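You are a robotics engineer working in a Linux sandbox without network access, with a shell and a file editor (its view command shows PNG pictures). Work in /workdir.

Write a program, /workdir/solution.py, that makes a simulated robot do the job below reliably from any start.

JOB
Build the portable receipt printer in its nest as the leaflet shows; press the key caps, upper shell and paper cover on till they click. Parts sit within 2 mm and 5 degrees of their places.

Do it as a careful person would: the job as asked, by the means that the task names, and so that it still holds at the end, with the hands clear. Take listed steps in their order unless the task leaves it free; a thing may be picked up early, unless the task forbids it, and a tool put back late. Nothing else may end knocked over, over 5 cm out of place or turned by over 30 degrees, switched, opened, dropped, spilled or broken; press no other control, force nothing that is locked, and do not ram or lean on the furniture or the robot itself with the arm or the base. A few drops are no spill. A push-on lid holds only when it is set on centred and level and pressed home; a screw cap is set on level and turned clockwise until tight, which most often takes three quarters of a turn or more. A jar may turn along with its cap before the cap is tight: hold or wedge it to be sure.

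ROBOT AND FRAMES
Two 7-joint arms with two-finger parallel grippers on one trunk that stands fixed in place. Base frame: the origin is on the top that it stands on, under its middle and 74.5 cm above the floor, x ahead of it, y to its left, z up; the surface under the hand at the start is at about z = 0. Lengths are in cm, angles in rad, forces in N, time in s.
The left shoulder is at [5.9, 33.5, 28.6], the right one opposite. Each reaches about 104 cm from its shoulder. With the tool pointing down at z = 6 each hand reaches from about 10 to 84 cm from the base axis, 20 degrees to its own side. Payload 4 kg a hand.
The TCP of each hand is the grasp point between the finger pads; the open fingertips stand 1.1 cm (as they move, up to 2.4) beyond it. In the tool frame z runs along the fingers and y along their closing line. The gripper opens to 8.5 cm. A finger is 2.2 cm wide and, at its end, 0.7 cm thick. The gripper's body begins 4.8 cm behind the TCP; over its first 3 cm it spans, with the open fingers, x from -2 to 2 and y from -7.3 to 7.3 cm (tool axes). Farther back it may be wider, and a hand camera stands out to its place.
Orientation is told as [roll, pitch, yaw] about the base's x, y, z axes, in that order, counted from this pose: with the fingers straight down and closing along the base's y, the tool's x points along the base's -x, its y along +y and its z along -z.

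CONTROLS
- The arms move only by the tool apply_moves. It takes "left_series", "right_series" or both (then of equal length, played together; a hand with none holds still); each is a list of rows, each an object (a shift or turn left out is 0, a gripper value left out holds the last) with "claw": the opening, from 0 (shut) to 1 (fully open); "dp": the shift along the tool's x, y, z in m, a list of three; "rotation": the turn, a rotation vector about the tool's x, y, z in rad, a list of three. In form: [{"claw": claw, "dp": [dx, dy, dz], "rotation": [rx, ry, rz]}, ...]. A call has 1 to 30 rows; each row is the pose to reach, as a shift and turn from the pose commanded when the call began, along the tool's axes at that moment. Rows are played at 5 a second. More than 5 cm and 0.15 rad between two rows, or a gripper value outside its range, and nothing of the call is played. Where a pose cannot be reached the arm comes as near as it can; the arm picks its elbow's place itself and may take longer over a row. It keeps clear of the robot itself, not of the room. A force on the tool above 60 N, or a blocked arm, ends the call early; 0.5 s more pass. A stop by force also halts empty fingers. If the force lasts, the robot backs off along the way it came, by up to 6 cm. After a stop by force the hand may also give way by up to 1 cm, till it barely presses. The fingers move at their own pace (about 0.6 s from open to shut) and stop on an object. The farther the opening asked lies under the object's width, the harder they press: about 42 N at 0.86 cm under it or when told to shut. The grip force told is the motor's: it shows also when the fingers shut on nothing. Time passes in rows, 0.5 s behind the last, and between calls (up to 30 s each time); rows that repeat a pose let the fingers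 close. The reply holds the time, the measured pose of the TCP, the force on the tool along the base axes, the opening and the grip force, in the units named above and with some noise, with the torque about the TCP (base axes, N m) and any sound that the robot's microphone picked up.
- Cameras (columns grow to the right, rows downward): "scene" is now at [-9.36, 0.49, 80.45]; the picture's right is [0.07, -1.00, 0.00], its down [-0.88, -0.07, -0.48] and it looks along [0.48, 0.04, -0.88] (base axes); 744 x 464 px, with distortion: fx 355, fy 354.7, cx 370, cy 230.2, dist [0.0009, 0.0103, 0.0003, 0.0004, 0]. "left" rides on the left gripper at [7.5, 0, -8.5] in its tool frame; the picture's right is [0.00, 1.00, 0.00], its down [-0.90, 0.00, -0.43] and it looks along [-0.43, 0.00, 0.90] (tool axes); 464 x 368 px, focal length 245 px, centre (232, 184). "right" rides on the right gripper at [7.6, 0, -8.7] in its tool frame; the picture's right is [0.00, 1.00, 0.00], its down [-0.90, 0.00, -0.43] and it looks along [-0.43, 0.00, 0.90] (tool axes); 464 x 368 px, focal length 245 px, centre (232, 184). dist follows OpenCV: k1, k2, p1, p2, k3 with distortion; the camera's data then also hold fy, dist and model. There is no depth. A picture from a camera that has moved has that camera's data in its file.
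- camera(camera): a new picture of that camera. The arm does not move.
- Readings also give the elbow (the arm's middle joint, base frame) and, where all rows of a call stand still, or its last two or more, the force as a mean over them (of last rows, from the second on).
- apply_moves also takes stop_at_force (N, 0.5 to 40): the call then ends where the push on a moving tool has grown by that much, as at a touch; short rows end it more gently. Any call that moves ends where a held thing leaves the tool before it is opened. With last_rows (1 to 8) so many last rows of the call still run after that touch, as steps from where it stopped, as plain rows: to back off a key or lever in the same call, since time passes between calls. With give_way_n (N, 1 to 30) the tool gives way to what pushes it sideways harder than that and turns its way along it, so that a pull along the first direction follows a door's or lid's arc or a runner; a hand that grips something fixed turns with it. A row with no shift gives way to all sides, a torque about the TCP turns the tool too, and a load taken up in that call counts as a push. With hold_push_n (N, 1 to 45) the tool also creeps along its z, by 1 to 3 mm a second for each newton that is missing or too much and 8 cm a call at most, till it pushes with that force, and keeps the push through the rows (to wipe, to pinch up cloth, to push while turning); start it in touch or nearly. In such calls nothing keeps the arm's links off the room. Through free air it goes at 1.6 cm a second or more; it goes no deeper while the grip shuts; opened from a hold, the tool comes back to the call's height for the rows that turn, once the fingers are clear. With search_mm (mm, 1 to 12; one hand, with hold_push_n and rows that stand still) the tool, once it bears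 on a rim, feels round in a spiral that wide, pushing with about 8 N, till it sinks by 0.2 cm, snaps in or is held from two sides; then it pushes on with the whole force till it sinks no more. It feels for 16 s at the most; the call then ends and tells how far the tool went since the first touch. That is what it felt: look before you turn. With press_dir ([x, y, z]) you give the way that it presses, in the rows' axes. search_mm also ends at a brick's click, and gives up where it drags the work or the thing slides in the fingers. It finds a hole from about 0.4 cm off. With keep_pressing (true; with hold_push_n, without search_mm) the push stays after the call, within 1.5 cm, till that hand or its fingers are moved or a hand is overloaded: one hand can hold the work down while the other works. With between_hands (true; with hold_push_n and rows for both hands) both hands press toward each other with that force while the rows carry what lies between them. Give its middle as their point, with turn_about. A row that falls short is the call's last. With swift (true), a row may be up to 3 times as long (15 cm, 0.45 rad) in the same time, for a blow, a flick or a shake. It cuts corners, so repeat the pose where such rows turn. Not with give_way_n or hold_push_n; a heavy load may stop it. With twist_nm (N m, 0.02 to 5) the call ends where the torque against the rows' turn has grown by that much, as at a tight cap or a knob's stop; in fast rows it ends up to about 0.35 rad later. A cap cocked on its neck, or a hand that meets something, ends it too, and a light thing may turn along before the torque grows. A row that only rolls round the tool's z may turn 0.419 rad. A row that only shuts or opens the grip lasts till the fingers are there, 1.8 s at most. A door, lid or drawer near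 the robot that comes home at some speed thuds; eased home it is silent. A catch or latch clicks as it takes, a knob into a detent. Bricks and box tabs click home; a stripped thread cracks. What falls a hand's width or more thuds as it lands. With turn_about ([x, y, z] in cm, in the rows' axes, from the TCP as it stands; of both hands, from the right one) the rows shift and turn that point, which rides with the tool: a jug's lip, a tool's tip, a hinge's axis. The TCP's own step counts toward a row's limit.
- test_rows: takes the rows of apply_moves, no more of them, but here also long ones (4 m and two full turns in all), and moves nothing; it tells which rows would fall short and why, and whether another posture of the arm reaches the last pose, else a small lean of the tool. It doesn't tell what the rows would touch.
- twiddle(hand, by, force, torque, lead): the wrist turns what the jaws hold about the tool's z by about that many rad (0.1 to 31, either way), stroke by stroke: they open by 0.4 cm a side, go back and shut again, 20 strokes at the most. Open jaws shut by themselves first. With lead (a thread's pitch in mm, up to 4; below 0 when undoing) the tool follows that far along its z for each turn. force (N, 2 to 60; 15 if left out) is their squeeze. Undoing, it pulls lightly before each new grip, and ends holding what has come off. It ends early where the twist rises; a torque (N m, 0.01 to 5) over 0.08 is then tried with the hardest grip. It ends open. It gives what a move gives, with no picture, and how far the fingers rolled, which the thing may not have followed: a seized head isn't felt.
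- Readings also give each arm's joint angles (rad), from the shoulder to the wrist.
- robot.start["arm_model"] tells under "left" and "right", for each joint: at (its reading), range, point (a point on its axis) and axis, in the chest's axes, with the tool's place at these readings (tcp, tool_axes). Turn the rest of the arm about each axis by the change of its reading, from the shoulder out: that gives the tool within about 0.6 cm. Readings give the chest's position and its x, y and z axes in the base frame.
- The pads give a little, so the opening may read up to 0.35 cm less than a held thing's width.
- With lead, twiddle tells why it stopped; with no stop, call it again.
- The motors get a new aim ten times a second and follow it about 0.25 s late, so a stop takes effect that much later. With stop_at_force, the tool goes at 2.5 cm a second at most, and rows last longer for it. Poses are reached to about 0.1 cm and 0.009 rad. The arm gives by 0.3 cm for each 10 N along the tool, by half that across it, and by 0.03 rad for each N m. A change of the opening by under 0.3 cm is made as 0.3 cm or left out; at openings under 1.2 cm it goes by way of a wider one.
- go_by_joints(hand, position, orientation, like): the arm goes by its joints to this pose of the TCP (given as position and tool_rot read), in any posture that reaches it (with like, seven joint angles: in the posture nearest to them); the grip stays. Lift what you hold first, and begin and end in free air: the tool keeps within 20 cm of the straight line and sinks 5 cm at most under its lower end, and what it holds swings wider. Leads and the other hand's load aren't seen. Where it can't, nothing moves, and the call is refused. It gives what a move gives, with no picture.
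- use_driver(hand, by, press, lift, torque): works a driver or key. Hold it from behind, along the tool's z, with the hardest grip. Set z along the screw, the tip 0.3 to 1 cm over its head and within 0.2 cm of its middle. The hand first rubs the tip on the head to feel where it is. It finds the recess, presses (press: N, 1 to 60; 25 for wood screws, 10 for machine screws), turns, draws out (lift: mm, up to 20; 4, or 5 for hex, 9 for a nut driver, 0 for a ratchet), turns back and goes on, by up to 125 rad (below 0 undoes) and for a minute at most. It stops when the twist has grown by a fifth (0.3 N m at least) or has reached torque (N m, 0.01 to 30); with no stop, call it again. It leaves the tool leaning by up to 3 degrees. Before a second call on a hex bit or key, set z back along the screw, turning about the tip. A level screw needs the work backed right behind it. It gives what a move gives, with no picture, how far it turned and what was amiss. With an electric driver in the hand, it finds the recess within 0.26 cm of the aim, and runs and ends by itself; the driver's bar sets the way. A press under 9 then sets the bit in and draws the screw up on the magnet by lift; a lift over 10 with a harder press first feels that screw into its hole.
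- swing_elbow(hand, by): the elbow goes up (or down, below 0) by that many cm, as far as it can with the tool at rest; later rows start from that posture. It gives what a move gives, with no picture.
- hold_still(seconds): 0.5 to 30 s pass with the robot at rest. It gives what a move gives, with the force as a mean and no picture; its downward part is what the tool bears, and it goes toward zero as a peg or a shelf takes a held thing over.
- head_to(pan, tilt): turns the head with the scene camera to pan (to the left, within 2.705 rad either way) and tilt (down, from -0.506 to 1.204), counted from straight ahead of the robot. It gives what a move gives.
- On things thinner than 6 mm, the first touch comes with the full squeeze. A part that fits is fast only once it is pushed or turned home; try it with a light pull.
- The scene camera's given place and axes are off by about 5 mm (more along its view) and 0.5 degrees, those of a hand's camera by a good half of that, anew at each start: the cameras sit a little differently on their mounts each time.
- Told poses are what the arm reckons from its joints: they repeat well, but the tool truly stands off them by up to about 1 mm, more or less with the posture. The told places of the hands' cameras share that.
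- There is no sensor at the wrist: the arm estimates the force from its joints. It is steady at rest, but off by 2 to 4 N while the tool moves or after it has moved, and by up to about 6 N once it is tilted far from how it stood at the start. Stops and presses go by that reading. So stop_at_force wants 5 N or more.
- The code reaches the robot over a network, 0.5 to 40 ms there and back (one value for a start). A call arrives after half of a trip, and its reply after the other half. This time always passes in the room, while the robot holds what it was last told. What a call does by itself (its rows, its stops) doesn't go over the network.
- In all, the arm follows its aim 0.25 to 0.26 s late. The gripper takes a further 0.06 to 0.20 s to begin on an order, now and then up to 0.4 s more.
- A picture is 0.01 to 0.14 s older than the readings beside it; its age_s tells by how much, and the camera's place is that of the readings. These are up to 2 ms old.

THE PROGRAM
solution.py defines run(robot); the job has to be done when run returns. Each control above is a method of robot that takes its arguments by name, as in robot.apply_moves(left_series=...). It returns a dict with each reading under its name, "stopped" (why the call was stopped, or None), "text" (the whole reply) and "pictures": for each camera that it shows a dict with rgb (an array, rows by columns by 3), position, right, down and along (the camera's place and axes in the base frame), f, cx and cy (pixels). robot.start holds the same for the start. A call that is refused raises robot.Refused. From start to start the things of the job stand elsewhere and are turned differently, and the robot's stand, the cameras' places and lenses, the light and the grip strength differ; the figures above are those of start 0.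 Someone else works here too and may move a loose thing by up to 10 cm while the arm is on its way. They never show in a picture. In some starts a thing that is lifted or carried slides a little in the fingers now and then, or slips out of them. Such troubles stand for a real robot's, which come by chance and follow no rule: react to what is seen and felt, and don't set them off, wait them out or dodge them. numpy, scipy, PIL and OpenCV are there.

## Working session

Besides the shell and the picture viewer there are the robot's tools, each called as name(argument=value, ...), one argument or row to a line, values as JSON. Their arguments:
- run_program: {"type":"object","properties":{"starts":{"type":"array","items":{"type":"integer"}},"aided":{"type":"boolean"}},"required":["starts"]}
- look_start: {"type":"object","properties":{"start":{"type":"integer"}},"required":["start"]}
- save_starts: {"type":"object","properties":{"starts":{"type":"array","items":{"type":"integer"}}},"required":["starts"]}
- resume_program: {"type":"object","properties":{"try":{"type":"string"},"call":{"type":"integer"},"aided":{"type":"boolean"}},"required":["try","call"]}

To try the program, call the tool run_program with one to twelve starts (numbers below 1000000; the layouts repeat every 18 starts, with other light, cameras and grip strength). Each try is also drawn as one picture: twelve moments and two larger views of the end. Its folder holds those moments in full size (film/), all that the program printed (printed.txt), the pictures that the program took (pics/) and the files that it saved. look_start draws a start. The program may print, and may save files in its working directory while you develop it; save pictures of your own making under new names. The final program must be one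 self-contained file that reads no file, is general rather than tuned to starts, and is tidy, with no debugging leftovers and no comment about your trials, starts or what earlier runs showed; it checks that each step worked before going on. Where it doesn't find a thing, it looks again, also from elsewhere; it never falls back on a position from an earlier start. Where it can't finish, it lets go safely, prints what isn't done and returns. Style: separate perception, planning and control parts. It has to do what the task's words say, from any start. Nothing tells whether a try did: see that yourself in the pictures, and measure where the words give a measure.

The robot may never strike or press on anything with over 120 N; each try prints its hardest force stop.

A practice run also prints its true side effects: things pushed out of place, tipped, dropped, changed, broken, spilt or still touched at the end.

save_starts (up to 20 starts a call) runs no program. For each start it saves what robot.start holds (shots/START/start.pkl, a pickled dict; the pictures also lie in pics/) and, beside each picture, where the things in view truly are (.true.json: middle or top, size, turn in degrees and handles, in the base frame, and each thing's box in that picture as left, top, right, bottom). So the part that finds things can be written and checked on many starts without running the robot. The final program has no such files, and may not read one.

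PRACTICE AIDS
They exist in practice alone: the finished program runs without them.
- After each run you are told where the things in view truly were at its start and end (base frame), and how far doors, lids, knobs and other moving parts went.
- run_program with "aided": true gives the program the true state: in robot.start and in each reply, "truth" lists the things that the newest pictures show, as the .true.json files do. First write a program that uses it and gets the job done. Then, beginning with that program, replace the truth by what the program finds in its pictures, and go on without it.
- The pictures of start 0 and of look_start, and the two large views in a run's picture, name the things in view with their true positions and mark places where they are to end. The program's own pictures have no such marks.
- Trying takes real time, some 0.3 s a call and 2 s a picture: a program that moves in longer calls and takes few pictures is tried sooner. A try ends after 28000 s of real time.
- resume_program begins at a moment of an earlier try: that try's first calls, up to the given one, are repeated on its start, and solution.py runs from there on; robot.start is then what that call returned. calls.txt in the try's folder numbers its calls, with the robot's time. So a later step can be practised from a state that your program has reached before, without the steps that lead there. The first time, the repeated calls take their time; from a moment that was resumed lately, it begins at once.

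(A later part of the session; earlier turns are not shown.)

```bash
cd /workdir; cat src/e_control.py; cat dev/tail.py dev/mk.sh dev/sum.sh dev/show.sh
```

```text
# ======================================================================== control

class Arm:
    """Moves one arm and takes pictures with its camera. `readings` is shared with the other arm."""

    def __init__(self, robot, side, limb, readings):
        self.robot, self.side, self.limb, self.readings = robot, side, limb, readings
        self.mount = inverse(self.tool) @ told_camera(robot.start["pictures"][side])
        self.aim = self.tool        # the pose that the arm was last told to take; rows count from there
        self.load = None
        self.clicks = 0

    def reading(self, name):
        return np.array(self.readings[f"{self.side}_{name}"], float)

    @property
    def tool(self):
        roll, pitch, yaw = self.reading("tool_rot")
        return pose_at(*self.reading("position"), yaw, pitch, roll) @ FINGERS_DOWN

    @property
    def opening(self):
        return float(self.reading("opening"))

    @property
    def sense(self):
        return 1 if self.side == "left" else -1

    @property
    def polar(self):
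        """The arm's polar pose, with the winding counted as its last joint has it."""
        polar = self.limb.polar(self.tool)
        by_joint = PI - self.sense * self.reading("joint angles")[6]
        polar[3] = by_joint + wrapped(polar[3] - by_joint)
        return polar

    @property
    def spheres(self):
        return self.limb.spheres(self.tool, hand_spheres(self.opening, self.load), self.reading("elbow"))

    @property
    def floor(self):
        """The least height at which the TCP travels."""
        lowest = placed(self.load.pose, SHAPES[self.load.name].corners)[:, 2].max() if self.load else 0.0
        return CRUISE + max(fingertip(0), lowest)

    def above(self, tool):
        return raised(tool, max(self.floor - tool[2, 3], 3.0))

    def series(self, steps):
        """The rows for (pose, opening) steps, with turns that go on growing past half a turn."""
        rows, turn = [], np.zeros(3)
        for pose, opening in steps:
            twist = twist_between(self.aim, pose)
            turn = min((twist[3:] + 2 * PI * k * unit(twist[3:]) for k in (0, -1)), key=lambda t: np.linalg.norm(t - turn))
            if np.linalg.norm(turn) > 5.2:
                break
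            rows.append({"dp": (twist[:3] / 100).tolist(), "rotation": turn.tolist()})
            if opening is not None:
                rows[-1]["claw"] = float(np.clip(opening / FULL_OPENING, 0, 1))
        return {f"{self.side}_series": rows}

    def order(self, control, goal=None, **arguments):
        """Calls one of the robot's controls, which may have a goal for the tool. Tells whether it ran to its end."""
        try:
            reply = control(**arguments)
        except self.robot.Refused as refusal:
            raise Trouble(f"the {self.side} arm refused a move ({refusal})") from None
        self.readings.update(reply)
        self.clicks += "snap" in reply["text"].partition("heard")[2]
        done = not reply["stopped"] and "out of reach" not in reply["text"]
        miss = twist_between(self.tool, self.tool if goal is None else goal)
        self.aim = twisted(self.tool, 0.75 * miss * (done and np.linalg.norm(miss[:3]) < 0.3))
        return done

    def play(self, steps, **options):
        """Goes through (pose, opening) steps. Tells whether it got to the last one without a stop."""
        calls = [steps[k:k + 30] for k in range(0, len(steps), 30)]
        return all(self.order(self.robot.apply_moves, call[-1][0], **self.series(call), **options) for call in calls)

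    def can_play(self, steps):
        try:
            reply = self.robot.test_rows(**self.series(steps[::-1][::len(steps) // 30 + 1][::-1]))
        except self.robot.Refused:
            return True
        return "every row is in reach" in reply["text"]

    def go(self, *legs, **options):
        """Goes straight along each leg: (pose, longest step) or (pose, longest step, opening)."""
        steps, pose = [], self.aim
        for goal, step, *opening in legs:
            twist = twist_between(pose, goal)
            count = int(max(np.linalg.norm(twist[:3]) / step, np.linalg.norm(twist[3:]) / 0.135)) + 1
            steps += [(twisted(pose, twist * (k + 1) / count), opening[0] if opening else None) for k in range(count)]
            pose = goal
        return self.play(steps, **options)

    def rise(self):
        """Goes straight up to the travelling height."""
        if self.tool[2, 3] < self.floor - 0.3:
            self.go((raised(self.aim, 1.2), 0.6), (self.above(self.aim), 2.5))

    def set_opening(self, opening):
        return self.play([(self.aim, opening)] * 2)

    def push(self, force, **options):
        rows = self.series([(self.aim, None)] * (2 if options else 6))
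        self.order(self.robot.apply_moves, **rows, hold_push_n=force, **options)

    def raise_elbow(self):
        try:
            self.order(self.robot.swing_elbow, hand=self.side, by=30)
        except Trouble:
            pass

    def unwind(self):
        """Gets the upper arm out of a twisted posture, with the tool at a safe height. Tells whether there was one."""
        if abs(self.reading("joint angles")[2]) < 1.25:
            return False
        self.go((raised(self.tool, max(self.floor + 8 - self.tool[2, 3], 0)), 3))
        bearing, winding = self.polar[[0, 3]]
        like = [-self.sense * bearing, 0.4, 0.0, 1.6, 0.0, 1.3, self.sense * (PI - winding)]
        return self.order(self.robot.go_by_joints, hand=self.side, position=self.reading("position").tolist(),
                          orientation=self.reading("tool_rot").tolist(), like=[float(angle) for angle in like])

    def look(self):
        view = View(self.robot.camera(camera=self.side)["pictures"][self.side], self.tool @ self.mount)
        view.hide_fingers(self.tool, self.opening)
        view.balance(self.tool[:3, 3], 20)
        return view


class Mover:
    """Takes the two arms about the room along the planner's ways."""

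    def __init__(self, robot, planner):
        self.planner = planner
        readings = dict(robot.start)
        self.arms = {side: Arm(robot, side, planner.limbs[side], readings) for side in SIDES}

    def travel(self, arm, goal, opening=None, then=()):
        """Takes a clear way to the goal, if the arm can also reach the poses that follow."""
        for _ in range(2):
            hand = hand_spheres(max(arm.opening, opening or 0), arm.load)
            ways = self.planner.ways(arm.side, arm.polar, arm.limb.polar(goal), hand, arm.floor,
                                     self.arms[other_side(arm.side)].spheres)
            for way in islice(ways, 0, 9, 2):
                if arm.can_play([(tool, opening) for tool in (*way, *then)]):
                    return arm.play([(tool, opening) for tool in (*way, way[-1])])
            if not arm.unwind():
                break
        return False

    def make_room(self, arm, tools):
        """Parks the other arm, unless it is clear already of this one's work at and between the poses."""
        idle = self.arms[other_side(arm.side)]
        polar = [arm.polar] + [arm.limb.polar(tool) for tool in tools]
        sweep = np.concatenate([np.linspace(a, b, 6) for a, b in zip(polar, polar[1:])])
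        busy = arm.limb.spheres(arm.limb.tools(sweep), hand_spheres(FULL_OPENING)).reshape(-1, 4)
        if mutual_gaps(idle.spheres, busy) < 9:
            self.park(idle, busy)

    def park(self, arm, busy):
        return any(self.travel(arm, arm.limb.tools(polar)[0]) for polar in self.planner.parking(arm.side, arm.polar, busy)[:8])

    def visit(self, arm, tool, then=(), later=()):
        """Takes an open, empty hand to a pose, with the other arm out of its way there and at the `later` poses."""
        self.make_room(arm, [tool, *later])
        return self.travel(arm, tool, FULL_OPENING, then)

    def withdraw(self, point):
        """Takes both hands well away from a point of the bench."""
        for arm in self.arms.values():
            if np.linalg.norm(arm.tool[:2, 3] - point[:2]) < 30:
                self.park(arm, beads(point, point + [0, 0, 40], 14, 4))


# ------------------------------------------------------------------------ dev harness
import pickle, os, time, traceback
np.set_printoptions(precision=2, suppress=True, linewidth=200)
exec(open('/workdir/dev/names.py').read())
CFG = {}
exec(open('/workdir/dev/cfg.py').read(), CFG)
LOG = open('log.txt', 'w')
def log(*a):
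    print(*a, file=LOG, flush=True)
class Spy:
    def __init__(s, r):
        s.r = r; s.start = r.start; s.Refused = r.Refused; s.n = CFG.get('CALL', 0); s.truth = {}; s.pics = 0; s.last = dict(r.start); s.note(r.start)
    def note(s, rep):
        for t in rep.get('truth') or []:
            s.truth[NAMES.get(t['name'], t['name'])] = t
    def __getattr__(s, k):
        def call(**kw):
            s.n += 1
            if s.last.get('clock', 0) > CFG.get('CAP', 1100): log('TROUBLE clock cap'); raise SystemExit
            try: rep = getattr(s.r, k)(**kw)
            except s.r.Refused as e: log('  [%d] REFUSED' % s.n, k, str(e)[:300]); raise
            s.note(rep); s.last.update({a: b for a, b in rep.items() if a != 'pictures'})
            if k in ('apply_moves', 'swing_elbow', 'go_by_joints'):
                side = kw.get('hand') or ('left' if 'left_series' in kw else 'right'); rows = kw.get(side + '_series', ())
                extra = [l for l in rep['text'].splitlines() if not l.startswith(('left_', 'right_', 'clock', 'chest', 'head', 'stopped in')) and 'joints allow a turn' not in l]
                j = rep[side + '_joint angles']
                log('  [%d] %.1f %s %s %s' % (s.n, rep['clock'], side[0], 'n%d' % len(rows) if rows else k, ' '.join('%s=%s' % (a[:5], b) for a, b in kw.items() if 'series' not in a and rows)), rep[side + '_position'], 'yaw %.2f' % rep[side + '_tool_rot'][2], 'F', rep[side + '_wrist_force'], 'o', rep[side + '_opening'], 'j %.1f %.1f %.1f %.1f' % (j[0], j[1], j[2], j[6]), (rep['stopped'] or '').split('; the commanded')[0].replace('the force on the tool changed by as much as was asked', 'FORCE'), ' | '.join(extra)[:400])
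            elif k == 'test_rows':
                if 'every row' not in rep['text']: log('  [%d] test' % s.n, rep['text'][:200].replace('\n', ' '))
            elif k == 'camera':
                s.pic = rep['pictures'][kw['camera']]; s.seen = rep.get('truth'); log('  [%d] picture %s #%d' % (s.n, kw['camera'], len(VIEWS))); s.pics += 1
            else: log('  [%d]' % s.n, k, kw)
            return rep
        return call
VIEWS = []
def shape_name(shape): return [n for n in SHAPES if SHAPES[n] is shape][0]
def vs_truth(n, pose):
    t = JOB.spy.truth.get(n); sh = SHAPES[n]
    if not t: return ''
    return 'vs truth %s %.1f%s' % (placed(pose, sh.middle) - t['centre'], np.degrees(wrapped((heading(pose) - np.radians(t['yaw'])) * sh.fold) / max(sh.fold, 1)), ' tilt %d' % t['tilt'] if t.get('tilt') and n != 'roll' else '')
_fit = fit; DEPTH = [0]
def fit(view, shape, guess, *a, **k):
    f = _fit(view, shape, guess, *a, **k)
    if DEPTH[0] or not hasattr(view, 'rec'): return f
    n = shape_name(shape); d = twist_between(guess, f.pose)
    log('      fit %s q%.2f n%d' % (n, f.quality, f.count), d[:3], np.degrees(d[3:]).round(1), vs_truth(n, f.pose), '| guess', vs_truth(n, guess)[9:])
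    view.rec['fits'].append((n, guess, f.pose, f.quality, [(shape_name(s), p) for s, p in (a[0] if a else ())], a[1:]))
    return f
_best_fit = best_fit
def best_fit(view, shape, *a, **k):
    DEPTH[0] += 1
    try: f = _best_fit(view, shape, *a, **k)
    finally: DEPTH[0] -= 1
    n = shape_name(shape); log('      best %s q%.2f n%d' % (n, f.quality, f.count), f.pose[:3, 3], vs_truth(n, f.pose) if f.count else '')
    return f
_calibrate = calibrate
def calibrate(views, shape, *a):
    r = _calibrate(views, shape, *a); log('      calibrated on', shape_name(shape), r[0][:3], np.degrees(r[0][3:]), 'q%.2f' % r[1].quality, r[1].pose[:3, 3], '%.1f' % np.degrees(heading(r[1].pose))); return r
_look = Arm.look
def look(arm, *a, **k):
    v = _look(arm, *a, **k)
    v.rec = dict(pic=JOB.spy.pic, side=arm.side, tool=arm.tool, opening=arm.opening, mount=arm.mount, load=arm.load and (arm.load[0], arm.load[1], tuple(arm.load[2])), things=dict(JOB.things), seated=list(JOB.seated), truth=JOB.spy.seen, fits=[], call=JOB.spy.n, step=getattr(JOB, 'step', None))
    VIEWS.append(v.rec); return v
Arm.look = look
def show(x):
    if isinstance(x, Plan): return '%s cost %.1f grip %s open %.1f tilt %.2f final %s' % (x.side, x.cost, np.round(x.grip[:5], 2), x.opening, np.arccos(min(1, -x.pick[2, 2])), x.final)
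    return x if isinstance(x, str) else x.side if isinstance(x, Arm) else str(x) if isinstance(x, np.ndarray) and x.shape == (3,) else ''
def traced(cls, name):
    f = getattr(cls, name)
    def g(self, *a, **k):
        log('%s %s' % (name, ' '.join(map(show, a))))
        try: return f(self, *a, **k)
        except Trouble as t:
            if not hasattr(t, 'told'): t.told = 1; log('   TROUBLE in', name, t)
            raise
    setattr(cls, name, g)
for _c, _ns in ((Job, 'next_part approach take insert set_down free_hands press_home'), (Lookout, 'calibrate find view_of look_round'), (Mover, 'park withdraw')):
    for _n in _ns.split(): traced(_c, _n)
_ro = Lookout.read_overview
def read_overview(self, *a):
    t = time.process_time(); old = set(self.things); _ro(self, *a); log('overview %.0fs' % (time.process_time() - t))
    for n in SEARCH_ORDER:
        if n not in old: log('     ', n, self.things[n][:2, 3] if n in self.things else 'MISSING', vs_truth(n, self.things[n]) if n in self.things else '', len(self.leads.get(n, ())))
Lookout.read_overview = read_overview
_li = Job.lower_into
def lower_into(self, arm, put):
    r = _li(self, arm, put); d = twist_between(put, arm.tool); log('      lowered', r, d[:3], np.degrees(d[3:]).round(1)); return r
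Job.lower_into = lower_into
_cf = Lookout.confirm
def confirm(self, arm, name, turn):
    r = _cf(self, arm, name, turn); st = SHAPES[name].seat; d = twist_between(self.things[st.host] @ st.pose, self.things[name] @ inverse(turn)); log('      confirmed', name, r, d[:3], np.degrees(d[3:]).round(1)); return r
Lookout.confirm = confirm
_ih = Lookout.in_hand
def in_hand(self, view, arm):
    r = _ih(self, view, arm)
    if r is not arm.load: log('      SLID', (r.pose - arm.load.pose)[:3, 3])
    return r
Lookout.in_hand = in_hand
_mount = Job.mount
def mount(self, name):
    if name in self.seated: return
    self.step = name; L = self.lookout
    pickle.dump(dict(things=self.things, seated=self.seated, mounts={s: a.mount for s, a in self.arms.items()}, busy=self.busy_side, start={k: self.spy.start[k] for k in ('arm_model', 'chest axes', 'chest position')}, sure=L.sure, leads=L.leads, on_bench=L.on_bench, overview={k: v for k, v in L.overview.__dict__.items() if k not in ('known_slopes', 'rgb')}), open('state_%d.pkl' % self.spy.n, 'wb'))
    log('==== %s at call %d' % (name, self.spy.n))
    if name == CFG.get('STOP'): raise SystemExit
    return _mount(self, name)
Job.mount = mount
if CFG.get('RESUME'):
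    ST = pickle.load(open(CFG['RESUME'], 'rb'))
    def survey(self):
        self.things.update(ST['things']); self.seated += ST['seated']; JOB.busy_side = ST['busy']; self.sure |= ST['sure']; self.leads = ST['leads']; self.on_bench = ST['on_bench']
        self.overview = View.__new__(View); self.overview.__dict__.update(ST['overview'])
        for s, a in JOB.arms.items(): a.mount = ST['mounts'][s]
    Lookout.survey = survey
if CFG.get('PATCH'): exec(open(CFG['PATCH']).read())
def run(robot):
    global JOB
    spy = Spy(robot)
    if CFG.get('RESUME'):
        now = spy.start if 'left_position' in spy.start else robot.hold_still(seconds=0.5)
        spy.start = dict(now, **ST['start']); spy.start['pictures'] = pickle.load(open('/workdir/shots/1/start.pkl', 'rb'))['pictures']
    JOB = Job(spy); JOB.spy = spy
    try: JOB.run()
    except SystemExit: pass
    except Exception: traceback.print_exc(); log(traceback.format_exc())
    finally:
        pickle.dump(VIEWS, open('views.pkl', 'wb')); log('END seated', len(JOB.seated), 'clock', spy.last.get('clock'), 'pics', spy.pics, 'cpu %.0f' % time.process_time())
#!/bin/bash
cd /workdir
if [ "$1" = final ]; then cat src/[a-f]_*.py > solution.py; else cat src/[a-f]_*.py dev/tail.py > solution.py; fi
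python3 -m py_compile solution.py && wc -l solution.py
#!/bin/bash
# summary of a batch
for d in /workdir/runs/$1_*; do echo "== $(basename $d) $(tail -1 $d/log.txt)"; awk '/^====/{s=$0} /TROUBLE|SLID|confirmed.*False|searc=|REFUSED|Traceback|Error|lowered False|limit at|left the|thud/{print "   ", s, "|", substr($0,1,170)}' $d/log.txt | head -${2:-12}; done
#!/bin/bash
# show.sh RUN from to
sed -n "/==== $2/,/==== $3/p" /workdir/runs/$1*/log.txt | grep -v "picture" | cut -c1-${W:-190} | sed 's/ j -\?[0-9.]* -\?[0-9.]* -\?[0-9.]* -\?[0-9.]*//; s/stopped in row [0-9]* ([a-z]* hand)://; s/  */ /g'
```

```bash
cd /workdir; cat src/f_job.py
```

```text
# ======================================================================== the job

GOOD_FIT = 0.42
LANDMARKS = ("nest", "upper shell", "lower shell", "board", "printer module", "battery")
# How far a thing may be from where it is expected: along and about the three axes.
IN_NEST = np.array([0.15, 0.15, 0.02, 0.002, 0.002, 0.012])
IN_SEAT = np.array([0.2, 0.2, 0.1, 0.01, 0.01, 0.03])
IN_HAND = np.array([0.25, 0.06, 0.15, 0.004, 0.04, 0.012])


class Lookout:
    """Keeps the places of the things up to date, and goes looking for those that are missing."""

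    def __init__(self, robot, planner, mover):
        self.robot, self.planner, self.mover = robot, planner, mover
        self.things = planner.things
        self.seated = []
        self.sure = set()           # the things that a hand camera has seen where they are thought to be
        self.leads = {}             # other places where the head camera may have seen a thing
        self.overview = None
        self.on_bench = [limb.shoulder[:2] for limb in planner.limbs.values()]

    @property
    def loose(self):
        return [name for name in STEPS if name in self.things and name not in self.seated]

    def around(self, point, reach, *skipped):
        """The things near a point, as (shape, pose) pairs."""
        return [(SHAPES[name], pose) for name, pose in self.things.items() if name not in (*skipped, "board rest")
                and np.linalg.norm(pose[:2, 3] - point[:2]) < reach + SHAPES[name].radius]

    def beside(self, name):
        return self.around(self.things[name][:3, 3], SHAPES[name].radius + 4, name)

    def is_bare(self, point, radius):
        """Whether there is free bench top around a point. The top is sure to reach between the things seen on it."""
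        outline = cv2.convexHull(np.array(self.on_bench, np.float32))
        return cv2.pointPolygonTest(outline, point[:2].tolist(), False) > 0 and self.overview.is_bare(point, radius)

    # ---- with the head camera

    def read_overview(self, picture):
        """Takes the things that have no place yet from a picture of the whole bench."""
        view = View(picture)
        view.hide_spheres(TRUNK)
        for arm in self.mover.arms.values():
            view.hide_spheres(np.concatenate([arm.spheres, arm.limb.column]))
        view.balance(np.array([25.0, 0, 0]), 45)
        for name in SEARCH_ORDER:
            if name not in self.things and (name == "nest" or "nest" in self.things):
                finds = sightings(view, name, self.things)
                self.leads[name] = [pose[:3, 3] for _, pose in finds[:4]]
                if finds and finds[0][0] > (0.2 if name in STEPS else 0.25):
                    self.things[name] = finds[0][1]
            if name in TALL and name in self.things:
                view.hidden |= view.outlines([(SHAPES[name], self.things[name])])
        self.overview = view

    def look_round(self, pan):
        self.robot.head_to(pan=float(pan), tilt=1.15)
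        self.read_overview(self.robot.camera(camera="scene")["pictures"]["scene"])

    def survey(self):
        """Finds the nest and the room, measures how the hand cameras sit, and has a close look at each part."""
        self.read_overview(self.robot.start["pictures"]["scene"])
        for arm in self.mover.arms.values():
            arm.raise_elbow()
        for pan in (0.0, 0.9, -0.9):
            if "nest" not in self.things:
                self.look_round(pan)
        if "nest" not in self.things:
            raise Trouble("the nest is nowhere to be seen")
        self.on_bench += list(placed(self.things["nest"], [(-30, 20, 0), (30, 20, 0)])[:, :2])
        for arm in self.mover.arms.values():
            self.calibrate(arm)
        for name in STEPS:
            if name not in self.sure:
                self.find(name)

    # ---- with the hand cameras

    def calibrate(self, arm):
        """Finds how the hand's camera sits, from three views of a large thing."""
        windings = (1.4, PI, 2 * PI - 1.4)[::1 if arm.polar[3] < PI else -1]
        for name in (name for name in LANDMARKS if name in self.things):
            choices = [self.planner.viewpoints(arm.side, self.things[name][:3, 3], height, winding)
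                       for winding, height in zip(windings, (9.5, 17, 9.5))]
            if not all(tools and tools[0][0] < 4 for tools in choices):
                continue
            views = [arm.look() for tools in choices if any(self.mover.visit(arm, tool) for _, tool in tools[:3])]
            if len(views) < 3:
                continue
            twist, found = calibrate(views, SHAPES[name], self.things[name], self.beside(name))
            if found.quality > 0.55:
                arm.mount = twisted(arm.mount, twist)
                self.settle(name, found.pose)
                self.refresh(views[1])
                return

    def settle(self, name, pose):
        """Notes where a hand camera has seen a thing. The first such thing shows how far the head camera is off."""
        if not self.sure and name in self.things:
            error = (pose - self.things[name])[:3, 3] * [1, 1, 0]
            self.things.update({other: shifted(place, error) for other, place in self.things.items()})
            self.overview.camera = shifted(self.overview.camera, error)
        self.things[name] = pose
        self.sure.add(name)
        self.on_bench.append(pose[:2, 3])
        if name == "board" and pose[2, 3] > 1 and "board rest" not in self.things:
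            self.things["board rest"] = raised(pose, -pose[2, 3])

    def spot(self, view, name, point, reach=12.0):
        """Looks in a picture for a loose thing near a point, and notes its pose if it is there."""
        shape, others = SHAPES[name], self.around(point, reach + 4, name)
        fits = [best_fit(view, shape, search(view, shape, point, reach, others), others)]
        if name in self.things:
            fits.append(best_fit(view, shape, [(1.0, self.things[name])], others))
        solid = [other for other in self.sure if other != name and other in self.things]
        fits = [found for found in fits if found.quality > GOOD_FIT and view.share(shape, found.pose) > 0.45
                and all(thing_gap(name, found.pose, other, self.things[other]) > -0.35 for other in solid)]
        if fits:
            self.settle(name, max(fits, key=lambda found: found.quality).pose)
        return bool(fits)

    def refresh(self, view, skip=None):
        """Checks the loose things that should be in full view, and follows those that have been moved."""
        for name in (*self.loose, "cradle"):
            shape, pose = SHAPES[name], self.things.get(name)
            if name == skip or pose is None or view.share(shape, pose) < 0.9 or view.depth(pose[:3, 3]) > 30:
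                continue
            if name not in self.sure or fit(view, shape, pose, self.beside(name)).quality < GOOD_FIT:
                if not self.spot(view, name, pose[:3, 3], 12.0 if name in self.sure else 4.0):
                    self.sure.discard(name)

    def view_of(self, point):
        """A picture of a point of the bench from the hand that gets there best. One that is there already turns."""
        choices = []
        for arm in self.mover.arms.values():
            distance, winding = np.linalg.norm(arm.tool[:2, 3] - point[:2]), arm.polar[3]
            winding += np.copysign(2.0, PI - winding) * (distance < 7)
            choices += [(cost + 0.04 * distance, arm, tool) for cost, tool in self.planner.viewpoints(arm.side, point, 15, winding)[:3]]
        for _, arm, tool in sorted(choices, key=first):
            if self.mover.visit(arm, tool):
                return arm.look()

    def haunts(self, name):
        """Points at which to look for a part: where it was, where the head camera may see it, and then everywhere."""
        last = self.things.get(name, self.things["nest"])[:3, 3]
        if name in self.things:
            yield from (last, last)
            del self.things[name]
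        for pan in (None, np.arctan2(last[1], last[0] + 16)):
            if pan is not None:
                self.mover.withdraw(last)
                self.look_round(pan)
            yield from (point for point in self.leads.pop(name, []) if np.linalg.norm(point - last) > 4)
            self.things.pop(name, None)
        yield from self.planner.sweep(last)

    def find(self, name):
        """Looks for a loose part till a hand camera has seen it clearly."""
        self.sure.discard(name)
        for point in self.haunts(name):
            view = self.view_of(point)
            if view:
                found = self.spot(view, name, point, 14.0)
                self.refresh(view, name)
                if found:
                    return True
        return False

    # ---- at the nest

    def in_hand(self, view, arm):
        """The arm's load as it is known, or as the picture shows it where it has clearly slid in the fingers."""
        name, pose, grip = arm.load
        shape, expected = SHAPES[name], arm.tool @ pose
        others, tips = self.around(expected[:3, 3], 12), arm.tool @ pose_at(z=fingertip(grip.width))
        for doubt, least in ((1.0, 0.5), (2.5, 0.6)):
            found = fit(view, shape, expected, others, doubt * IN_HAND, tips)
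            if found.quality > least:
                shift, angle = offset(shape, expected, found.pose)
                return Load(name, inverse(arm.tool) @ found.pose, grip) if shift > 0.3 or angle > 0.06 else arm.load
        return arm.load

    def align(self, view, body):
        """Measures the nest together with all that is in it. The body, a (shape, pose) pair, may hide some of that."""
        nest, group = self.things["nest"], ["nest", *self.seated]
        riders = [(SHAPES[name], self.things[name]) for name in self.seated]
        found = fit(view, SHAPES["nest"], nest, [body, *self.around(nest[:3, 3], 14, *group)], IN_NEST, riders=riders)
        if found.quality > GOOD_FIT:
            change = levelled(found.pose, nest[2, 3]) @ inverse(nest)
            self.things.update({name: change @ self.things[name] for name in group})

    def measure_host(self, view, host, body):
        self.align(view, body)
        found = fit(view, SHAPES[host], self.things[host], [body, *self.beside(host)], 0.4 * IN_NEST)
        if found.quality > GOOD_FIT and found.count > 50:
            self.things[host] = levelled(found.pose, self.things[host][2, 3])

    def in_seat(self, view, name, turn):
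        """Whether a part that has been let go is in its seat; None where the picture doesn't tell."""
        shape, seat = SHAPES[name], SHAPES[name].seat
        self.align(view, (shape, self.things.pop(name)))
        self.things[name] = wanted = self.things[seat.host] @ seat.pose @ turn
        if seat.slide:
            top = placed(wanted, [(x * shape.half[0], 0, shape.top) for x in (-0.6, 0, 0.6)])
            return True if sample(view.balanced, view.project(top)).min() > 0.7 else None
        found = fit(view, shape, wanted, self.beside(name), IN_SEAT)
        if found.quality < GOOD_FIT:
            return None
        shift, angle = offset(shape, wanted, found.pose)
        fits = shift < 0.3 and angle < 0.08
        self.things[name] = levelled(found.pose, wanted[2, 3]) if fits else found.pose
        return fits

    def confirm(self, arm, name, turn):
        """Checks a part that was felt to go home. It is believed to be there unless it is seen to be elsewhere."""
        view, point = arm.look(), self.things[name][:3, 3]
        verdict = self.in_seat(view, name, turn)
        if verdict is None:
            view = self.view_of(point) or view
            verdict = self.in_seat(view, name, turn)
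        if verdict is None:
            verdict = not self.spot(view, name, point, 14.0) or np.linalg.norm(self.things[name][:3, 3] - point) < 0.3
        return verdict


class Job:
    """Mounts the parts one by one."""

    def __init__(self, robot):
        self.things = {}
        self.planner = Planner(robot.start, self.things)
        self.mover = Mover(robot, self.planner)
        self.lookout = Lookout(robot, self.planner, self.mover)
        self.arms, self.seated = self.mover.arms, self.lookout.seated
        self.busy_side = None
        self.failed_picks = []

    # ---- choosing what to do

    def plans(self, name, due):
        """The plans for a part, the best first. Only one that is due goes to its seat."""
        def cost(plan):
            arm = self.arms[plan.side]
            failures = sum(np.abs(twist_between(plan.pick, pick) * [1, 1, 1, 3, 3, 3]).max() < 1 for pick in self.failed_picks)
            return (plan.cost + 0.2 * abs(arm.limb.polar(plan.pick)[3] - arm.polar[3]) + (plan.side != self.busy_side)
                    + 4 * failures)

        plans = self.planner.direct(name, self.things[name]) if due else []
        if min(map(cost, plans), default=np.inf) > 9:
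            plans += [plan._replace(cost=plan.cost + 4) for plan in self.planner.staged(name, self.lookout.is_bare, due)]
        best = {}
        for plan in sorted(plans, key=cost):
            best.setdefault((plan.side, plan.pick.tobytes()), plan)
        return list(best.values())[:8]

    def next_part(self, name):
        """The part to take in hand now: the one that is due, or one that is in its way."""
        if name not in self.lookout.sure and not self.lookout.find(name):
            raise Missing(f"the {name} is nowhere to be seen")
        for other in self.lookout.loose:
            if other != name and thing_gap(name, self.planner.seat_of(name), other, self.things[other]) < 0.3:
                return other
        if not self.plans(name, True):
            for gap, other in self.planner.neighbours(name, self.lookout.loose):
                if gap < 4 and self.plans(other, False):
                    return other
        return name

    # ---- taking a part

    def approach(self, name, due):
        """Brings the fingers close over the part and makes sure how it lies. Gives the plan for it."""
        seen_from = None
        for _ in range(6):
            plans = self.plans(name, due)
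            for plan in plans:
                arm = self.arms[plan.side]
                twist = twist_between(arm.tool, arm.above(plan.pick))
                if (seen_from is arm and np.linalg.norm(twist[:3]) < 2.0 and np.linalg.norm(twist[3:]) < 0.25
                        and plan.cost < plans[0].cost + 2):
                    return plan
            for plan in plans:
                arm = self.arms[plan.side]
                if self.mover.visit(arm, arm.above(plan.pick), [plan.pick], [arm.above(plan.goal @ plan.hold)]):
                    break
                self.failed_picks.append(plan.pick)
            else:
                raise Trouble(f"no hand can get at the {name}")
            self.busy_side, view = arm.side, arm.look()
            seen_from = arm if self.lookout.spot(view, name, self.things[name][:3, 3]) else None
            self.lookout.refresh(view, name)
            if not seen_from and not self.lookout.find(name):
                break
        raise Trouble(f"the {name} is not where it was seen")

    def take(self, name, plan):
        arm, before = self.arms[plan.side], self.things[name]
        clearance = before[2, 3] + SHAPES[name].top + fingertip(plan.opening) + 0.8 - plan.pick[2, 3]
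        arm.go((arm.above(plan.pick), 2), (raised(plan.pick, max(clearance, 2.5)), 1.2, plan.opening))
        still = best_fit(arm.look(), SHAPES[name], [(1.0, before)], self.lookout.beside(name))
        if still.quality < 0.3 or np.abs(placed(still.pose, SHAPES[name].corners) - placed(before, SHAPES[name].corners)).max() > 0.25:
            raise Trouble(f"the {name} has moved")
        self.failed_picks.append(plan.pick)
        if not arm.go((plan.pick, 0.5), stop_at_force=8):
            raise Trouble(f"the fingers met something beside the {name}")
        arm.set_opening(plan.grip.width - 0.9)
        if not -0.45 < arm.opening - plan.grip.width < 0.25:
            arm.set_opening(plan.opening)
            raise Trouble(f"the fingers did not close on the {name} as they should")
        self.failed_picks.pop()
        off = twist_between(plan.pick, arm.tool) * [1, 0, 1, 0, 1, 0]
        arm.load = Load(name, inverse(twisted(plan.hold, off)), plan.grip)
        del self.things[name]
        arm.rise()
        self.check_load(arm)

    def check_load(self, arm):
        if arm.opening < arm.load.grip.width - 0.55 or "left the" in (arm.readings["stopped"] or ""):
            name = arm.load.name
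            below = arm.tool @ arm.load.pose
            self.things[name] = SHAPES[name].lying(*below[:2, 3], heading(below), 0.0)
            self.lookout.sure.discard(name)
            arm.load = None
            raise Trouble(f"the {name} slipped out of the fingers")

    def carry(self, arm, hover, put):
        """Takes the part in the hand to a pose from which it can be lowered. Tells whether it got there."""
        self.mover.make_room(arm, [hover])
        arrived = self.mover.travel(arm, hover, then=[put])
        self.check_load(arm)
        return arrived

    # ---- putting it down

    def let_go(self, arm, spare):
        name, pose, grip = arm.load
        self.things[name], arm.load = arm.tool @ pose, None
        hover = arm.above(arm.aim)
        arm.go((arm.aim, 1, max(grip.width + spare, 1.3)), (raised(arm.aim, 1.2), 0.7), (hover, 2.5), (hover, 1, FULL_OPENING))

    def set_down(self, arm):
        """Sets the part in the hand down on the bench; one that is due where it can be taken on to its seat."""
        name, pose, grip = arm.load
        held = [Plan(0.0, arm.side, grip, inverse(pose), arm.opening, arm.tool, None, False)]
        plans = (self.planner.via_bench(name, held, self.lookout.is_bare, name == STEPS[len(self.seated)])
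                 or self.planner.via_bench(name, held, self.lookout.is_bare, False))
        for plan in plans[:8]:
            put = plan.goal @ plan.hold
            if self.carry(arm, arm.above(put), put):
                arm.go((raised(put, 2.0), 1.5), (raised(put, 1.2), 0.4))
                if not arm.go((raised(put, -0.8), 0.25), stop_at_force=6):
                    self.let_go(arm, 1.0)
                    self.things[name] = plan.goal
                    return
                arm.rise()
        raise Trouble(f"there is no way to set the {name} down")

    def free_hands(self):
        """Lifts the hands clear, and sets down what they hold."""
        for arm in self.arms.values():
            try:
                arm.rise()
                if arm.load:
                    self.check_load(arm)
                    self.set_down(arm)
            except Trouble:
                pass

    # ---- seating it

    def line_up(self, arm, turn):
        """Brings the part over its host and measures both; gives the tool's pose that seats the part."""
        name, pose, _ = arm.load
        shape = SHAPES[name]
        put = self.planner.seat_of(name) @ turn @ inverse(pose)
        ahead = placed(pose, shape.corners)[:, 0].max()
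        if not self.carry(arm, arm.above(put) @ pose_at(x=-np.clip(1.3 * (ahead - 1.3), 0, 6)), put):
            raise Trouble(f"there is no way to bring the {name} to its place")
        view = arm.look()
        arm.load = self.lookout.in_hand(view, arm)
        self.lookout.measure_host(view, shape.seat.host, (shape, arm.tool @ arm.load.pose))
        return self.planner.seat_of(name) @ turn @ inverse(arm.load.pose)

    def lower_into(self, arm, put):
        """Lowers the part into its guides, feeling for them if it lands on a rim. Tells whether it went home."""
        seat, clicks = SHAPES[arm.load.name].seat, arm.clicks
        gate, slack = seat.lead - seat.slide, 0.35 if seat.press or seat.clicks else 0.2

        def deep():
            return arm.tool[2, 3] - put[2, 3] < slack

        def home():
            return arm.clicks > clicks if seat.clicks else deep()

        arm.go((arm.above(put), 3), (raised(put, gate + 0.8), 1.5), (raised(put, gate + 0.4), 0.25))
        arm.go((raised(put, gate + 0.3), 0.2), (raised(put, 0 if seat.slide else -0.6), 0.2), stop_at_force=6)
        self.check_load(arm)
        if not home() and deep():
            arm.push(12)
        if not home():
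            arm.push(16 if seat.clicks else 8, search_mm=3)
        self.check_load(arm)
        return home()

    def press_home(self, arm, name):
        """Presses on a part with shut fingers. Tells whether it clicked."""
        spot, clicks = placed(self.things[name], SHAPES[name].seat.press), arm.clicks
        tool = shifted(arm.aim, spot + [0, 0, fingertip(0)] - arm.aim[:3, 3])
        arm.go((arm.above(tool), 3, 0.0), (raised(tool, 1.0), 1.5))
        arm.go((raised(tool, -0.5), 0.25), stop_at_force=6)
        for force in (20, 30, 42):
            if arm.clicks == clicks:
                arm.push(force)
        arm.rise()
        arm.set_opening(FULL_OPENING)
        return arm.clicks > clicks

    def insert(self, name, plan):
        arm, seat = self.arms[plan.side], SHAPES[name].seat
        turn, clicks = inverse(self.planner.seat_of(name)) @ plan.goal, arm.clicks
        for _ in range(2):
            if self.lower_into(arm, self.line_up(arm, turn)):
                break
            arm.rise()
        else:
            raise Trouble(f"the {name} does not go into its place")
        self.let_go(arm, 0.5)
        if seat.press and arm.clicks == clicks and not self.press_home(arm, name):
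            raise Trouble(f"the {name} does not click")
        if not self.lookout.confirm(arm, name, turn) and arm.clicks == clicks:
            raise Trouble(f"the {name} did not stay in its place")
        self.seated.append(name)

    # ---- the whole

    def mount(self, name):
        """Tries to get a part into its seat till it is there."""
        troubles = []
        self.failed_picks.clear()
        for _ in range(12):
            try:
                part = self.next_part(name)
                plan = self.approach(part, part == name)
                self.take(part, plan)
                if plan.final:
                    return self.insert(name, plan)
                self.set_down(self.arms[plan.side])
            except Trouble as trouble:
                troubles.append(trouble)
                self.free_hands()
                if sum(isinstance(t, Missing) for t in troubles) > 1 or any(arm.load for arm in self.arms.values()):
                    break
        raise troubles[-1] if troubles else Trouble(f"the {name} could not be brought to its place")

    def run(self):
        try:
            self.lookout.survey()
            for name in STEPS:
                self.mount(name)
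        except Trouble as trouble:
            print(f"Stopped: {trouble}. Not mounted: {', '.join(STEPS[len(self.seated):])}.")
        if "nest" in self.things:
            self.mover.withdraw(self.things["nest"][:3, 3])


def run(robot):
    Job(robot).run()
```

```bash
cd /workdir; dev/sum.sh 018 14 | cut -c1-220
```

```text
== 018_start147 END seated 9 clock 510.2 pics 81 cpu 120
    ==== red cap at call 149 |   [172] 286.8 l n8  [24.91, -3.73, 9.42] yaw -1.56 F [-0.1, 0.5, -0.5] o 0.28 j 1.5 0.6 0.6 -2.2 stopped in row 7 (left hand): the held thing left the tool 
    ==== red cap at call 149 |    TROUBLE in insert the red cap slipped out of the fingers
    ==== red cap at call 149 |       SLID [-0.13 -0.01  0.21]
    ==== red cap at call 149 |   [203] 355.3 l n2 hold_=16 searc=3 [23.09, -6.29, 6.37] yaw 1.57 F [-0.5, -0.3, 1.4] o 1.29 j 1.1 0.7 -0.2 0.2 stopped in row 2 (left hand): it sank and bears again, or 
    ==== roll at call 259 |    TROUBLE in take the roll has moved
    ==== roll at call 259 |    TROUBLE in take the roll has moved
    ==== roll at call 259 |    TROUBLE in take the roll has moved
    ==== roll at call 259 |    TROUBLE in take the roll has moved
    ==== roll at call 259 |    TROUBLE in take the roll has moved
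    ==== roll at call 259 |    TROUBLE in take the roll has moved
    ==== roll at call 259 |    TROUBLE in take the roll has moved
    ==== roll at call 259 |    TROUBLE in take the roll has moved
    ==== roll at call 259 |    TROUBLE in take the roll has moved
    ==== roll at call 259 |    TROUBLE in take the roll has moved
== 018_start148 END seated 11 clock 548.5 pics 78 cpu 143
    ==== display at call 229 |   [243] 407.9 l n2 hold_=8 searc=3 [30.72, 1.23, 6.25] yaw 3.13 F [-2.9, -6.7, 8.1] o 3.39 j 1.1 0.6 0.3 -0.5  the left tool went since the first touch: [-0.2, 0.29, 0.02
    ==== display at call 229 |       lowered False [-0.18 -0.26 -0.22] [-0.9  0.3  0.9]
    ==== display at call 229 |   [250] 431.5 l n2 hold_=8 searc=3 [30.96, 1.18, 6.23] yaw -3.12 F [-8.6, -1.5, 5.6] o 3.39 j 1.2 0.6 0.3 -0.6  the left tool went since the first touch: [0.19, 0.08, -0.
    ==== upper shell at call 252 |   [259] 443.6 l n2  [41.62, -12.78, 4.48] yaw 3.00 F [-0.3, -0.1, 0.7] o 5.57 j 1.1 0.9 0.3 -0.6 stopped in row 2 (left hand): the held thing left the tool 
    ==== upper shell at call 252 |    TROUBLE in take the fingers did not close on the upper shell as they should
    ==== roll at call 281 |   [295] 489.6 l n9  [30.07, -9.67, 10.85] yaw -0.42 F [-0.6, 0.2, 0.3] o 4.79 j 0.7 0.7 -0.6 2.1 stopped in row 5 (left hand): the held thing left the tool 
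    ==== roll at call 281 |    TROUBLE in insert the roll slipped out of the fingers
    ==== cover at call 313 |   [329] 542.7 r n2 hold_=16 searc=3 [36.34, 1.08, 6.59] yaw -3.14 F [-0.3, -0.4, 3.4] o 7.0 j 0.9 0.7 0.1 -0.8 stopped in row 2 (right hand): it sank and bears again, or 
== 018_start152 END seated 11 clock 704.1 pics 68 cpu 256
    ==== green cap at call 180 |    TROUBLE in approach no hand can get at the green cap
    ==== green cap at call 180 |    TROUBLE in approach no hand can get at the green cap
    ==== green cap at call 180 |    TROUBLE in approach no hand can get at the green cap
    ==== green cap at call 180 |    TROUBLE in approach no hand can get at the green cap
    ==== green cap at call 180 |    TROUBLE in approach no hand can get at the green cap
    ==== upper shell at call 375 |    TROUBLE in take the fingers did not close on the upper shell as they should
    ==== upper shell at call 375 |    TROUBLE in take the fingers did not close on the upper shell as they should
== 018_start153 END seated 0 clock 191.4 pics 38 cpu 90
    ==== lower shell at call 50 |    TROUBLE in take the lower shell has moved
    ==== lower shell at call 50 |    TROUBLE in take the lower shell has moved
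    ==== lower shell at call 50 |    TROUBLE in take the lower shell has moved
    ==== lower shell at call 50 |    TROUBLE in take the lower shell has moved
    ==== lower shell at call 50 |    TROUBLE in take the lower shell has moved
    ==== lower shell at call 50 |    TROUBLE in take the lower shell has moved
    ==== lower shell at call 50 |    TROUBLE in take the lower shell has moved
    ==== lower shell at call 50 |    TROUBLE in take the lower shell has moved
    ==== lower shell at call 50 |    TROUBLE in take the lower shell has moved
    ==== lower shell at call 50 |    TROUBLE in take the lower shell has moved
    ==== lower shell at call 50 |    TROUBLE in take the lower shell has moved
    ==== lower shell at call 50 |    TROUBLE in take the lower shell has moved
== 018_start155 END seated 11 clock 408.3 pics 59 cpu 82
    ==== jack at call 68 |   [82] 165.5 r n2 hold_=8 searc=3 [26.02, 11.09, 3.93] yaw -3.13 F [2.1, 1.3, 2.1] o 1.33 j 1.4 0.8 0.4 -0.8 stopped in row 2 (right hand): it sank and bears again, or is
    ==== cover at call 221 |   [233] 381.4 r n18  [39.98, 2.7, 9.45] yaw 2.64 F [2.1, 1.1, 0.4] o 6.12 j 1.1 0.7 0.5 -1.0 stopped in row 14 (right hand): the held thing left the tool 
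    ==== cover at call 221 |    TROUBLE in insert the cover slipped out of the fingers
== 018_start156 END seated 1 clock 137.3 pics 17 cpu 57
    ==== jack at call 63 |    TROUBLE in approach no hand can get at the jack
    ==== jack at call 63 |    TROUBLE in approach no hand can get at the jack
    ==== jack at call 63 |    TROUBLE in approach no hand can get at the jack
    ==== jack at call 63 |    TROUBLE in approach no hand can get at the jack
    ==== jack at call 63 |    TROUBLE in approach no hand can get at the jack
    ==== jack at call 63 |    TROUBLE in approach no hand can get at the jack
    ==== jack at call 63 |    TROUBLE in approach no hand can get at the jack
    ==== jack at call 63 |    TROUBLE in approach no hand can get at the jack
    ==== jack at call 63 |    TROUBLE in approach no hand can get at the jack
    ==== jack at call 63 |    TROUBLE in approach no hand can get at the jack
    ==== jack at call 63 |    TROUBLE in approach no hand can get at the jack
== 018_start158 END seated 1 clock 814.1 pics 65 cpu 117
    ==== lower shell at call 48 |   [64] 138.1 l n2 hold_=8 searc=3 [29.73, -2.69, 4.5] yaw 3.14 F [-2.6, 1.2, 8.8] o 0.31 j 1.1 0.7 0.2 -0.8  the left tool went since the first touch: [-0.02, 0.26, 0.01]
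    ==== jack at call 69 |   [86] 196.4 r n2 hold_=8 searc=3 [26.11, 1.12, 4.75] yaw -3.14 F [-0.6, -0.5, 1.9] o 1.33 j 1.5 0.7 0.7 -0.4 stopped in row 2 (right hand): it sank and bears again, or i
    ==== jack at call 69 |       lowered False [-0.16 -0.07 -0.72] [-0.   0.2 -0. ]
    ==== jack at call 69 |   [93] 213.9 r n2 hold_=8 searc=3 [26.67, 1.0, 4.79] yaw -3.10 F [-1.5, 1.6, 1.6] o 1.33 j 1.5 0.7 0.6 -0.3 stopped in row 2 (right hand): it sank and bears again, or is 
    ==== jack at call 69 |       lowered False [ 0.4   0.05 -0.76] [ 0.8  0.7 -2. ]
    ==== jack at call 69 |    TROUBLE in insert the jack does not go into its place
    ==== jack at call 69 |   [113] 246.8 r n2 hold_=8 searc=3 [26.44, 0.9, 4.8] yaw -3.11 F [-2.3, 2.2, 0.5] o 1.33 j 1.4 0.7 0.6 -0.3 stopped in row 2 (right hand): it sank and bears again, or is 
    ==== jack at call 69 |       lowered False [ 0.16  0.15 -0.77] [ 1.   0.4 -1.5]
    ==== jack at call 69 |   [120] 263.8 r n2 hold_=8 searc=3 [26.6, 0.95, 4.79] yaw -3.10 F [-1.9, 0.1, 0.3] o 1.33 j 1.4 0.7 0.6 -0.4 stopped in row 2 (right hand): it sank and bears again, or is
    ==== jack at call 69 |       lowered False [ 0.32  0.1  -0.76] [ 0.8  0.7 -1.9]
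    ==== jack at call 69 |    TROUBLE in insert the jack does not go into its place
    ==== jack at call 69 |   [140] 297.8 r n2 hold_=8 searc=3 [26.72, 0.91, 4.81] yaw -3.10 F [0.3, 0.5, 1.5] o 1.33 j 1.4 0.7 0.6 -0.4 stopped in row 2 (right hand): it sank and bears again, or is
    ==== jack at call 69 |       lowered False [ 0.47  0.14 -0.84] [ 1.2  0.6 -1.8]
    ==== jack at call 69 |   [147] 307.1 r n2 hold_=8 searc=3 [26.36, 0.92, 4.78] yaw -3.13 F [-0.6, -0.1, 1.3] o 1.33 j 1.4 0.7 0.6 -0.4 stopped in row 2 (right hand): it sank and bears again, or 
== 018_start161 END seated 11 clock 428.4 pics 63 cpu 91
    ==== upper shell at call 209 |    TROUBLE in take the upper shell has moved
```

```bash
cd /workdir; W=200 dev/show.sh 018_start148 "upper shell" roll | head -70
```

```text
==== upper shell at call 252
next_part upper shell
approach upper shell 
 [254] 436.2 l n5 [41.23, -12.53, 8.9] yaw 3.01 F [-0.4, -0.6, 0.8] o 8.51 
 best upper shell q0.80 n143 [ 38. -12.08 0.08] vs truth [0.11 0.02 0.07] -0.1
 best upper shell q0.81 n143 [ 38.01 -12.09 0.08] vs truth [0.11 0.01 0.07] -0.1
take upper shell left cost 1.0 grip [0. 3.5 2.05 0. 6.48] open 8.3 tilt 0.00 final True
 [256] 439.2 l n4 [41.51, -12.58, 6.37] yaw 3.00 F [-0.7, -0.9, -0.8] o 8.51 
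 best upper shell q0.78 n143 [ 38.01 -12.06 0.09] vs truth [0.11 0.04 0.08] -0.2
 [258] 441.6 l n5 stop_=8 [41.5, -12.64, 4.0] yaw 3.00 F [0.3, -0.5, 0.3] o 8.51 
 [259] 443.6 l n2 [41.62, -12.78, 4.48] yaw 3.00 F [-0.3, -0.1, 0.7] o 5.57 the held thing left the tool 
 [260] 444.9 l n2 [41.63, -12.75, 4.45] yaw 3.00 F [-0.6, 0.2, 0.3] o 8.37 
 TROUBLE in take the fingers did not close on the upper shell as they should
free_hands 
 [261] 447.2 l n5 [41.62, -12.74, 8.83] yaw 3.00 F [-0.8, -0.7, -0.4] o 8.37 
next_part upper shell
approach upper shell 
 [263] 452.8 l n25 [41.47, -12.55, 8.92] yaw -0.14 F [0.0, -0.4, 0.0] o 8.37 
 best upper shell q0.82 n124 [ 37.98 -11.85 0.05] vs truth [-0.02 0.05 0.04] -0.4
 best upper shell q0.82 n124 [ 37.97 -11.85 0.08] vs truth [-0.03 0.05 0.07] -0.4
take upper shell left cost 1.0 grip [0. 3.5 2.05 0. 6.48] open 8.3 tilt 0.00 final True
 [265] 455.4 l n4 [41.46, -12.24, 6.36] yaw -0.13 F [-1.1, -0.4, 0.6] o 8.37 
 best upper shell q0.73 n122 [ 37.97 -11.83 0.07] vs truth [-0.03 0.07 0.06] -0.5
 [267] 457.1 l n5 stop_=8 [41.43, -12.27, 3.83] yaw -0.13 F [-0.7, -0.8, -0.2] o 8.37 
 [268] 458.4 l n2 [41.43, -12.27, 3.86] yaw -0.13 F [-0.9, -0.3, -0.7] o 6.47 
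 [269] 460.1 l n6 [41.44, -12.3, 10.47] yaw -0.13 F [-0.2, -0.4, -0.5] o 6.47 
insert upper shell left cost 1.0 grip [0. 3.5 2.05 0. 6.48] open 8.3 tilt 0.00 final True
 [271] 461.5 l n4 [41.34, 1.07, 10.36] yaw -0.01 F [-0.7, -0.7, -1.4] o 6.47 
 fit upper shell q0.63 n107 [-0.01 -0. 0.01] [-0.2 -0. -0.1] vs truth [-0.03 0.01 0.04] -0.4 | guess [-0.03 -0. 0.03] -0.3
 fit nest q0.00 n0 [0. 0. 0.] [0. 0. 0.] | guess 
 fit lower shell q0.00 n0 [0. 0. 0.] [ 0. 0. -0.] vs truth [ 0.08 0. -0.26] -0.1 | guess [ 0.08 0. -0.26] -0.1
 [273] 463.5 l n6 [35.36, 1.1, 8.5] yaw -0.00 F [-0.6, 0.1, -1.0] o 6.47 
 [274] 466.6 l n15 stop_=6 [35.34, 1.09, 6.59] yaw 0.00 F [-0.8, 0.3, 0.4] o 6.47 FORCE 
 lowered True [ 0.02 -0.01 -0.18] [ 0. 0.1 -0.1]
 [275] 468.4 l n5 [35.37, 1.11, 9.52] yaw 0.00 F [-0.5, -0.4, 0.0] o 8.48 
press_home left upper shell
 [276] 469.7 l n3 [32.6, 1.1, 8.08] yaw 0.00 F [0.1, 1.3, 0.5] o 0.0 
 [277] 471.5 l n6 stop_=6 [32.69, 1.06, 7.21] yaw 0.00 F [-0.6, 0.7, 1.4] o 0.0 FORCE 
 [278] 473.2 l n6 hold_=20 [32.66, 1.06, 7.03] yaw 0.00 F [-4.3, 4.7, 20.8] o 0.0 heard: snap
 [279] 474.3 l n3 [32.62, 1.05, 9.13] yaw 0.00 F [-0.7, -0.5, 0.1] o 0.0 
 [280] 475.9 l n2 [32.63, 1.04, 9.11] yaw 0.00 F [-0.7, -0.5, 0.2] o 8.51 
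 fit nest q0.59 n74 [ 0.04 -0.06 -0.01] [ 0. -0.1 -0.2] | guess 
 fit upper shell q0.72 n130 [-0.01 -0.02 0.07] [-0.2 -0.2 0.2] vs truth [0.01 0.08 0.06] -0.1 | guess [ 0.02 0.06 -0.01] -0.2
 confirmed upper shell True [-0.01 -0.02 0. ] [0. 0. 0.2]
==== roll at call 281
```

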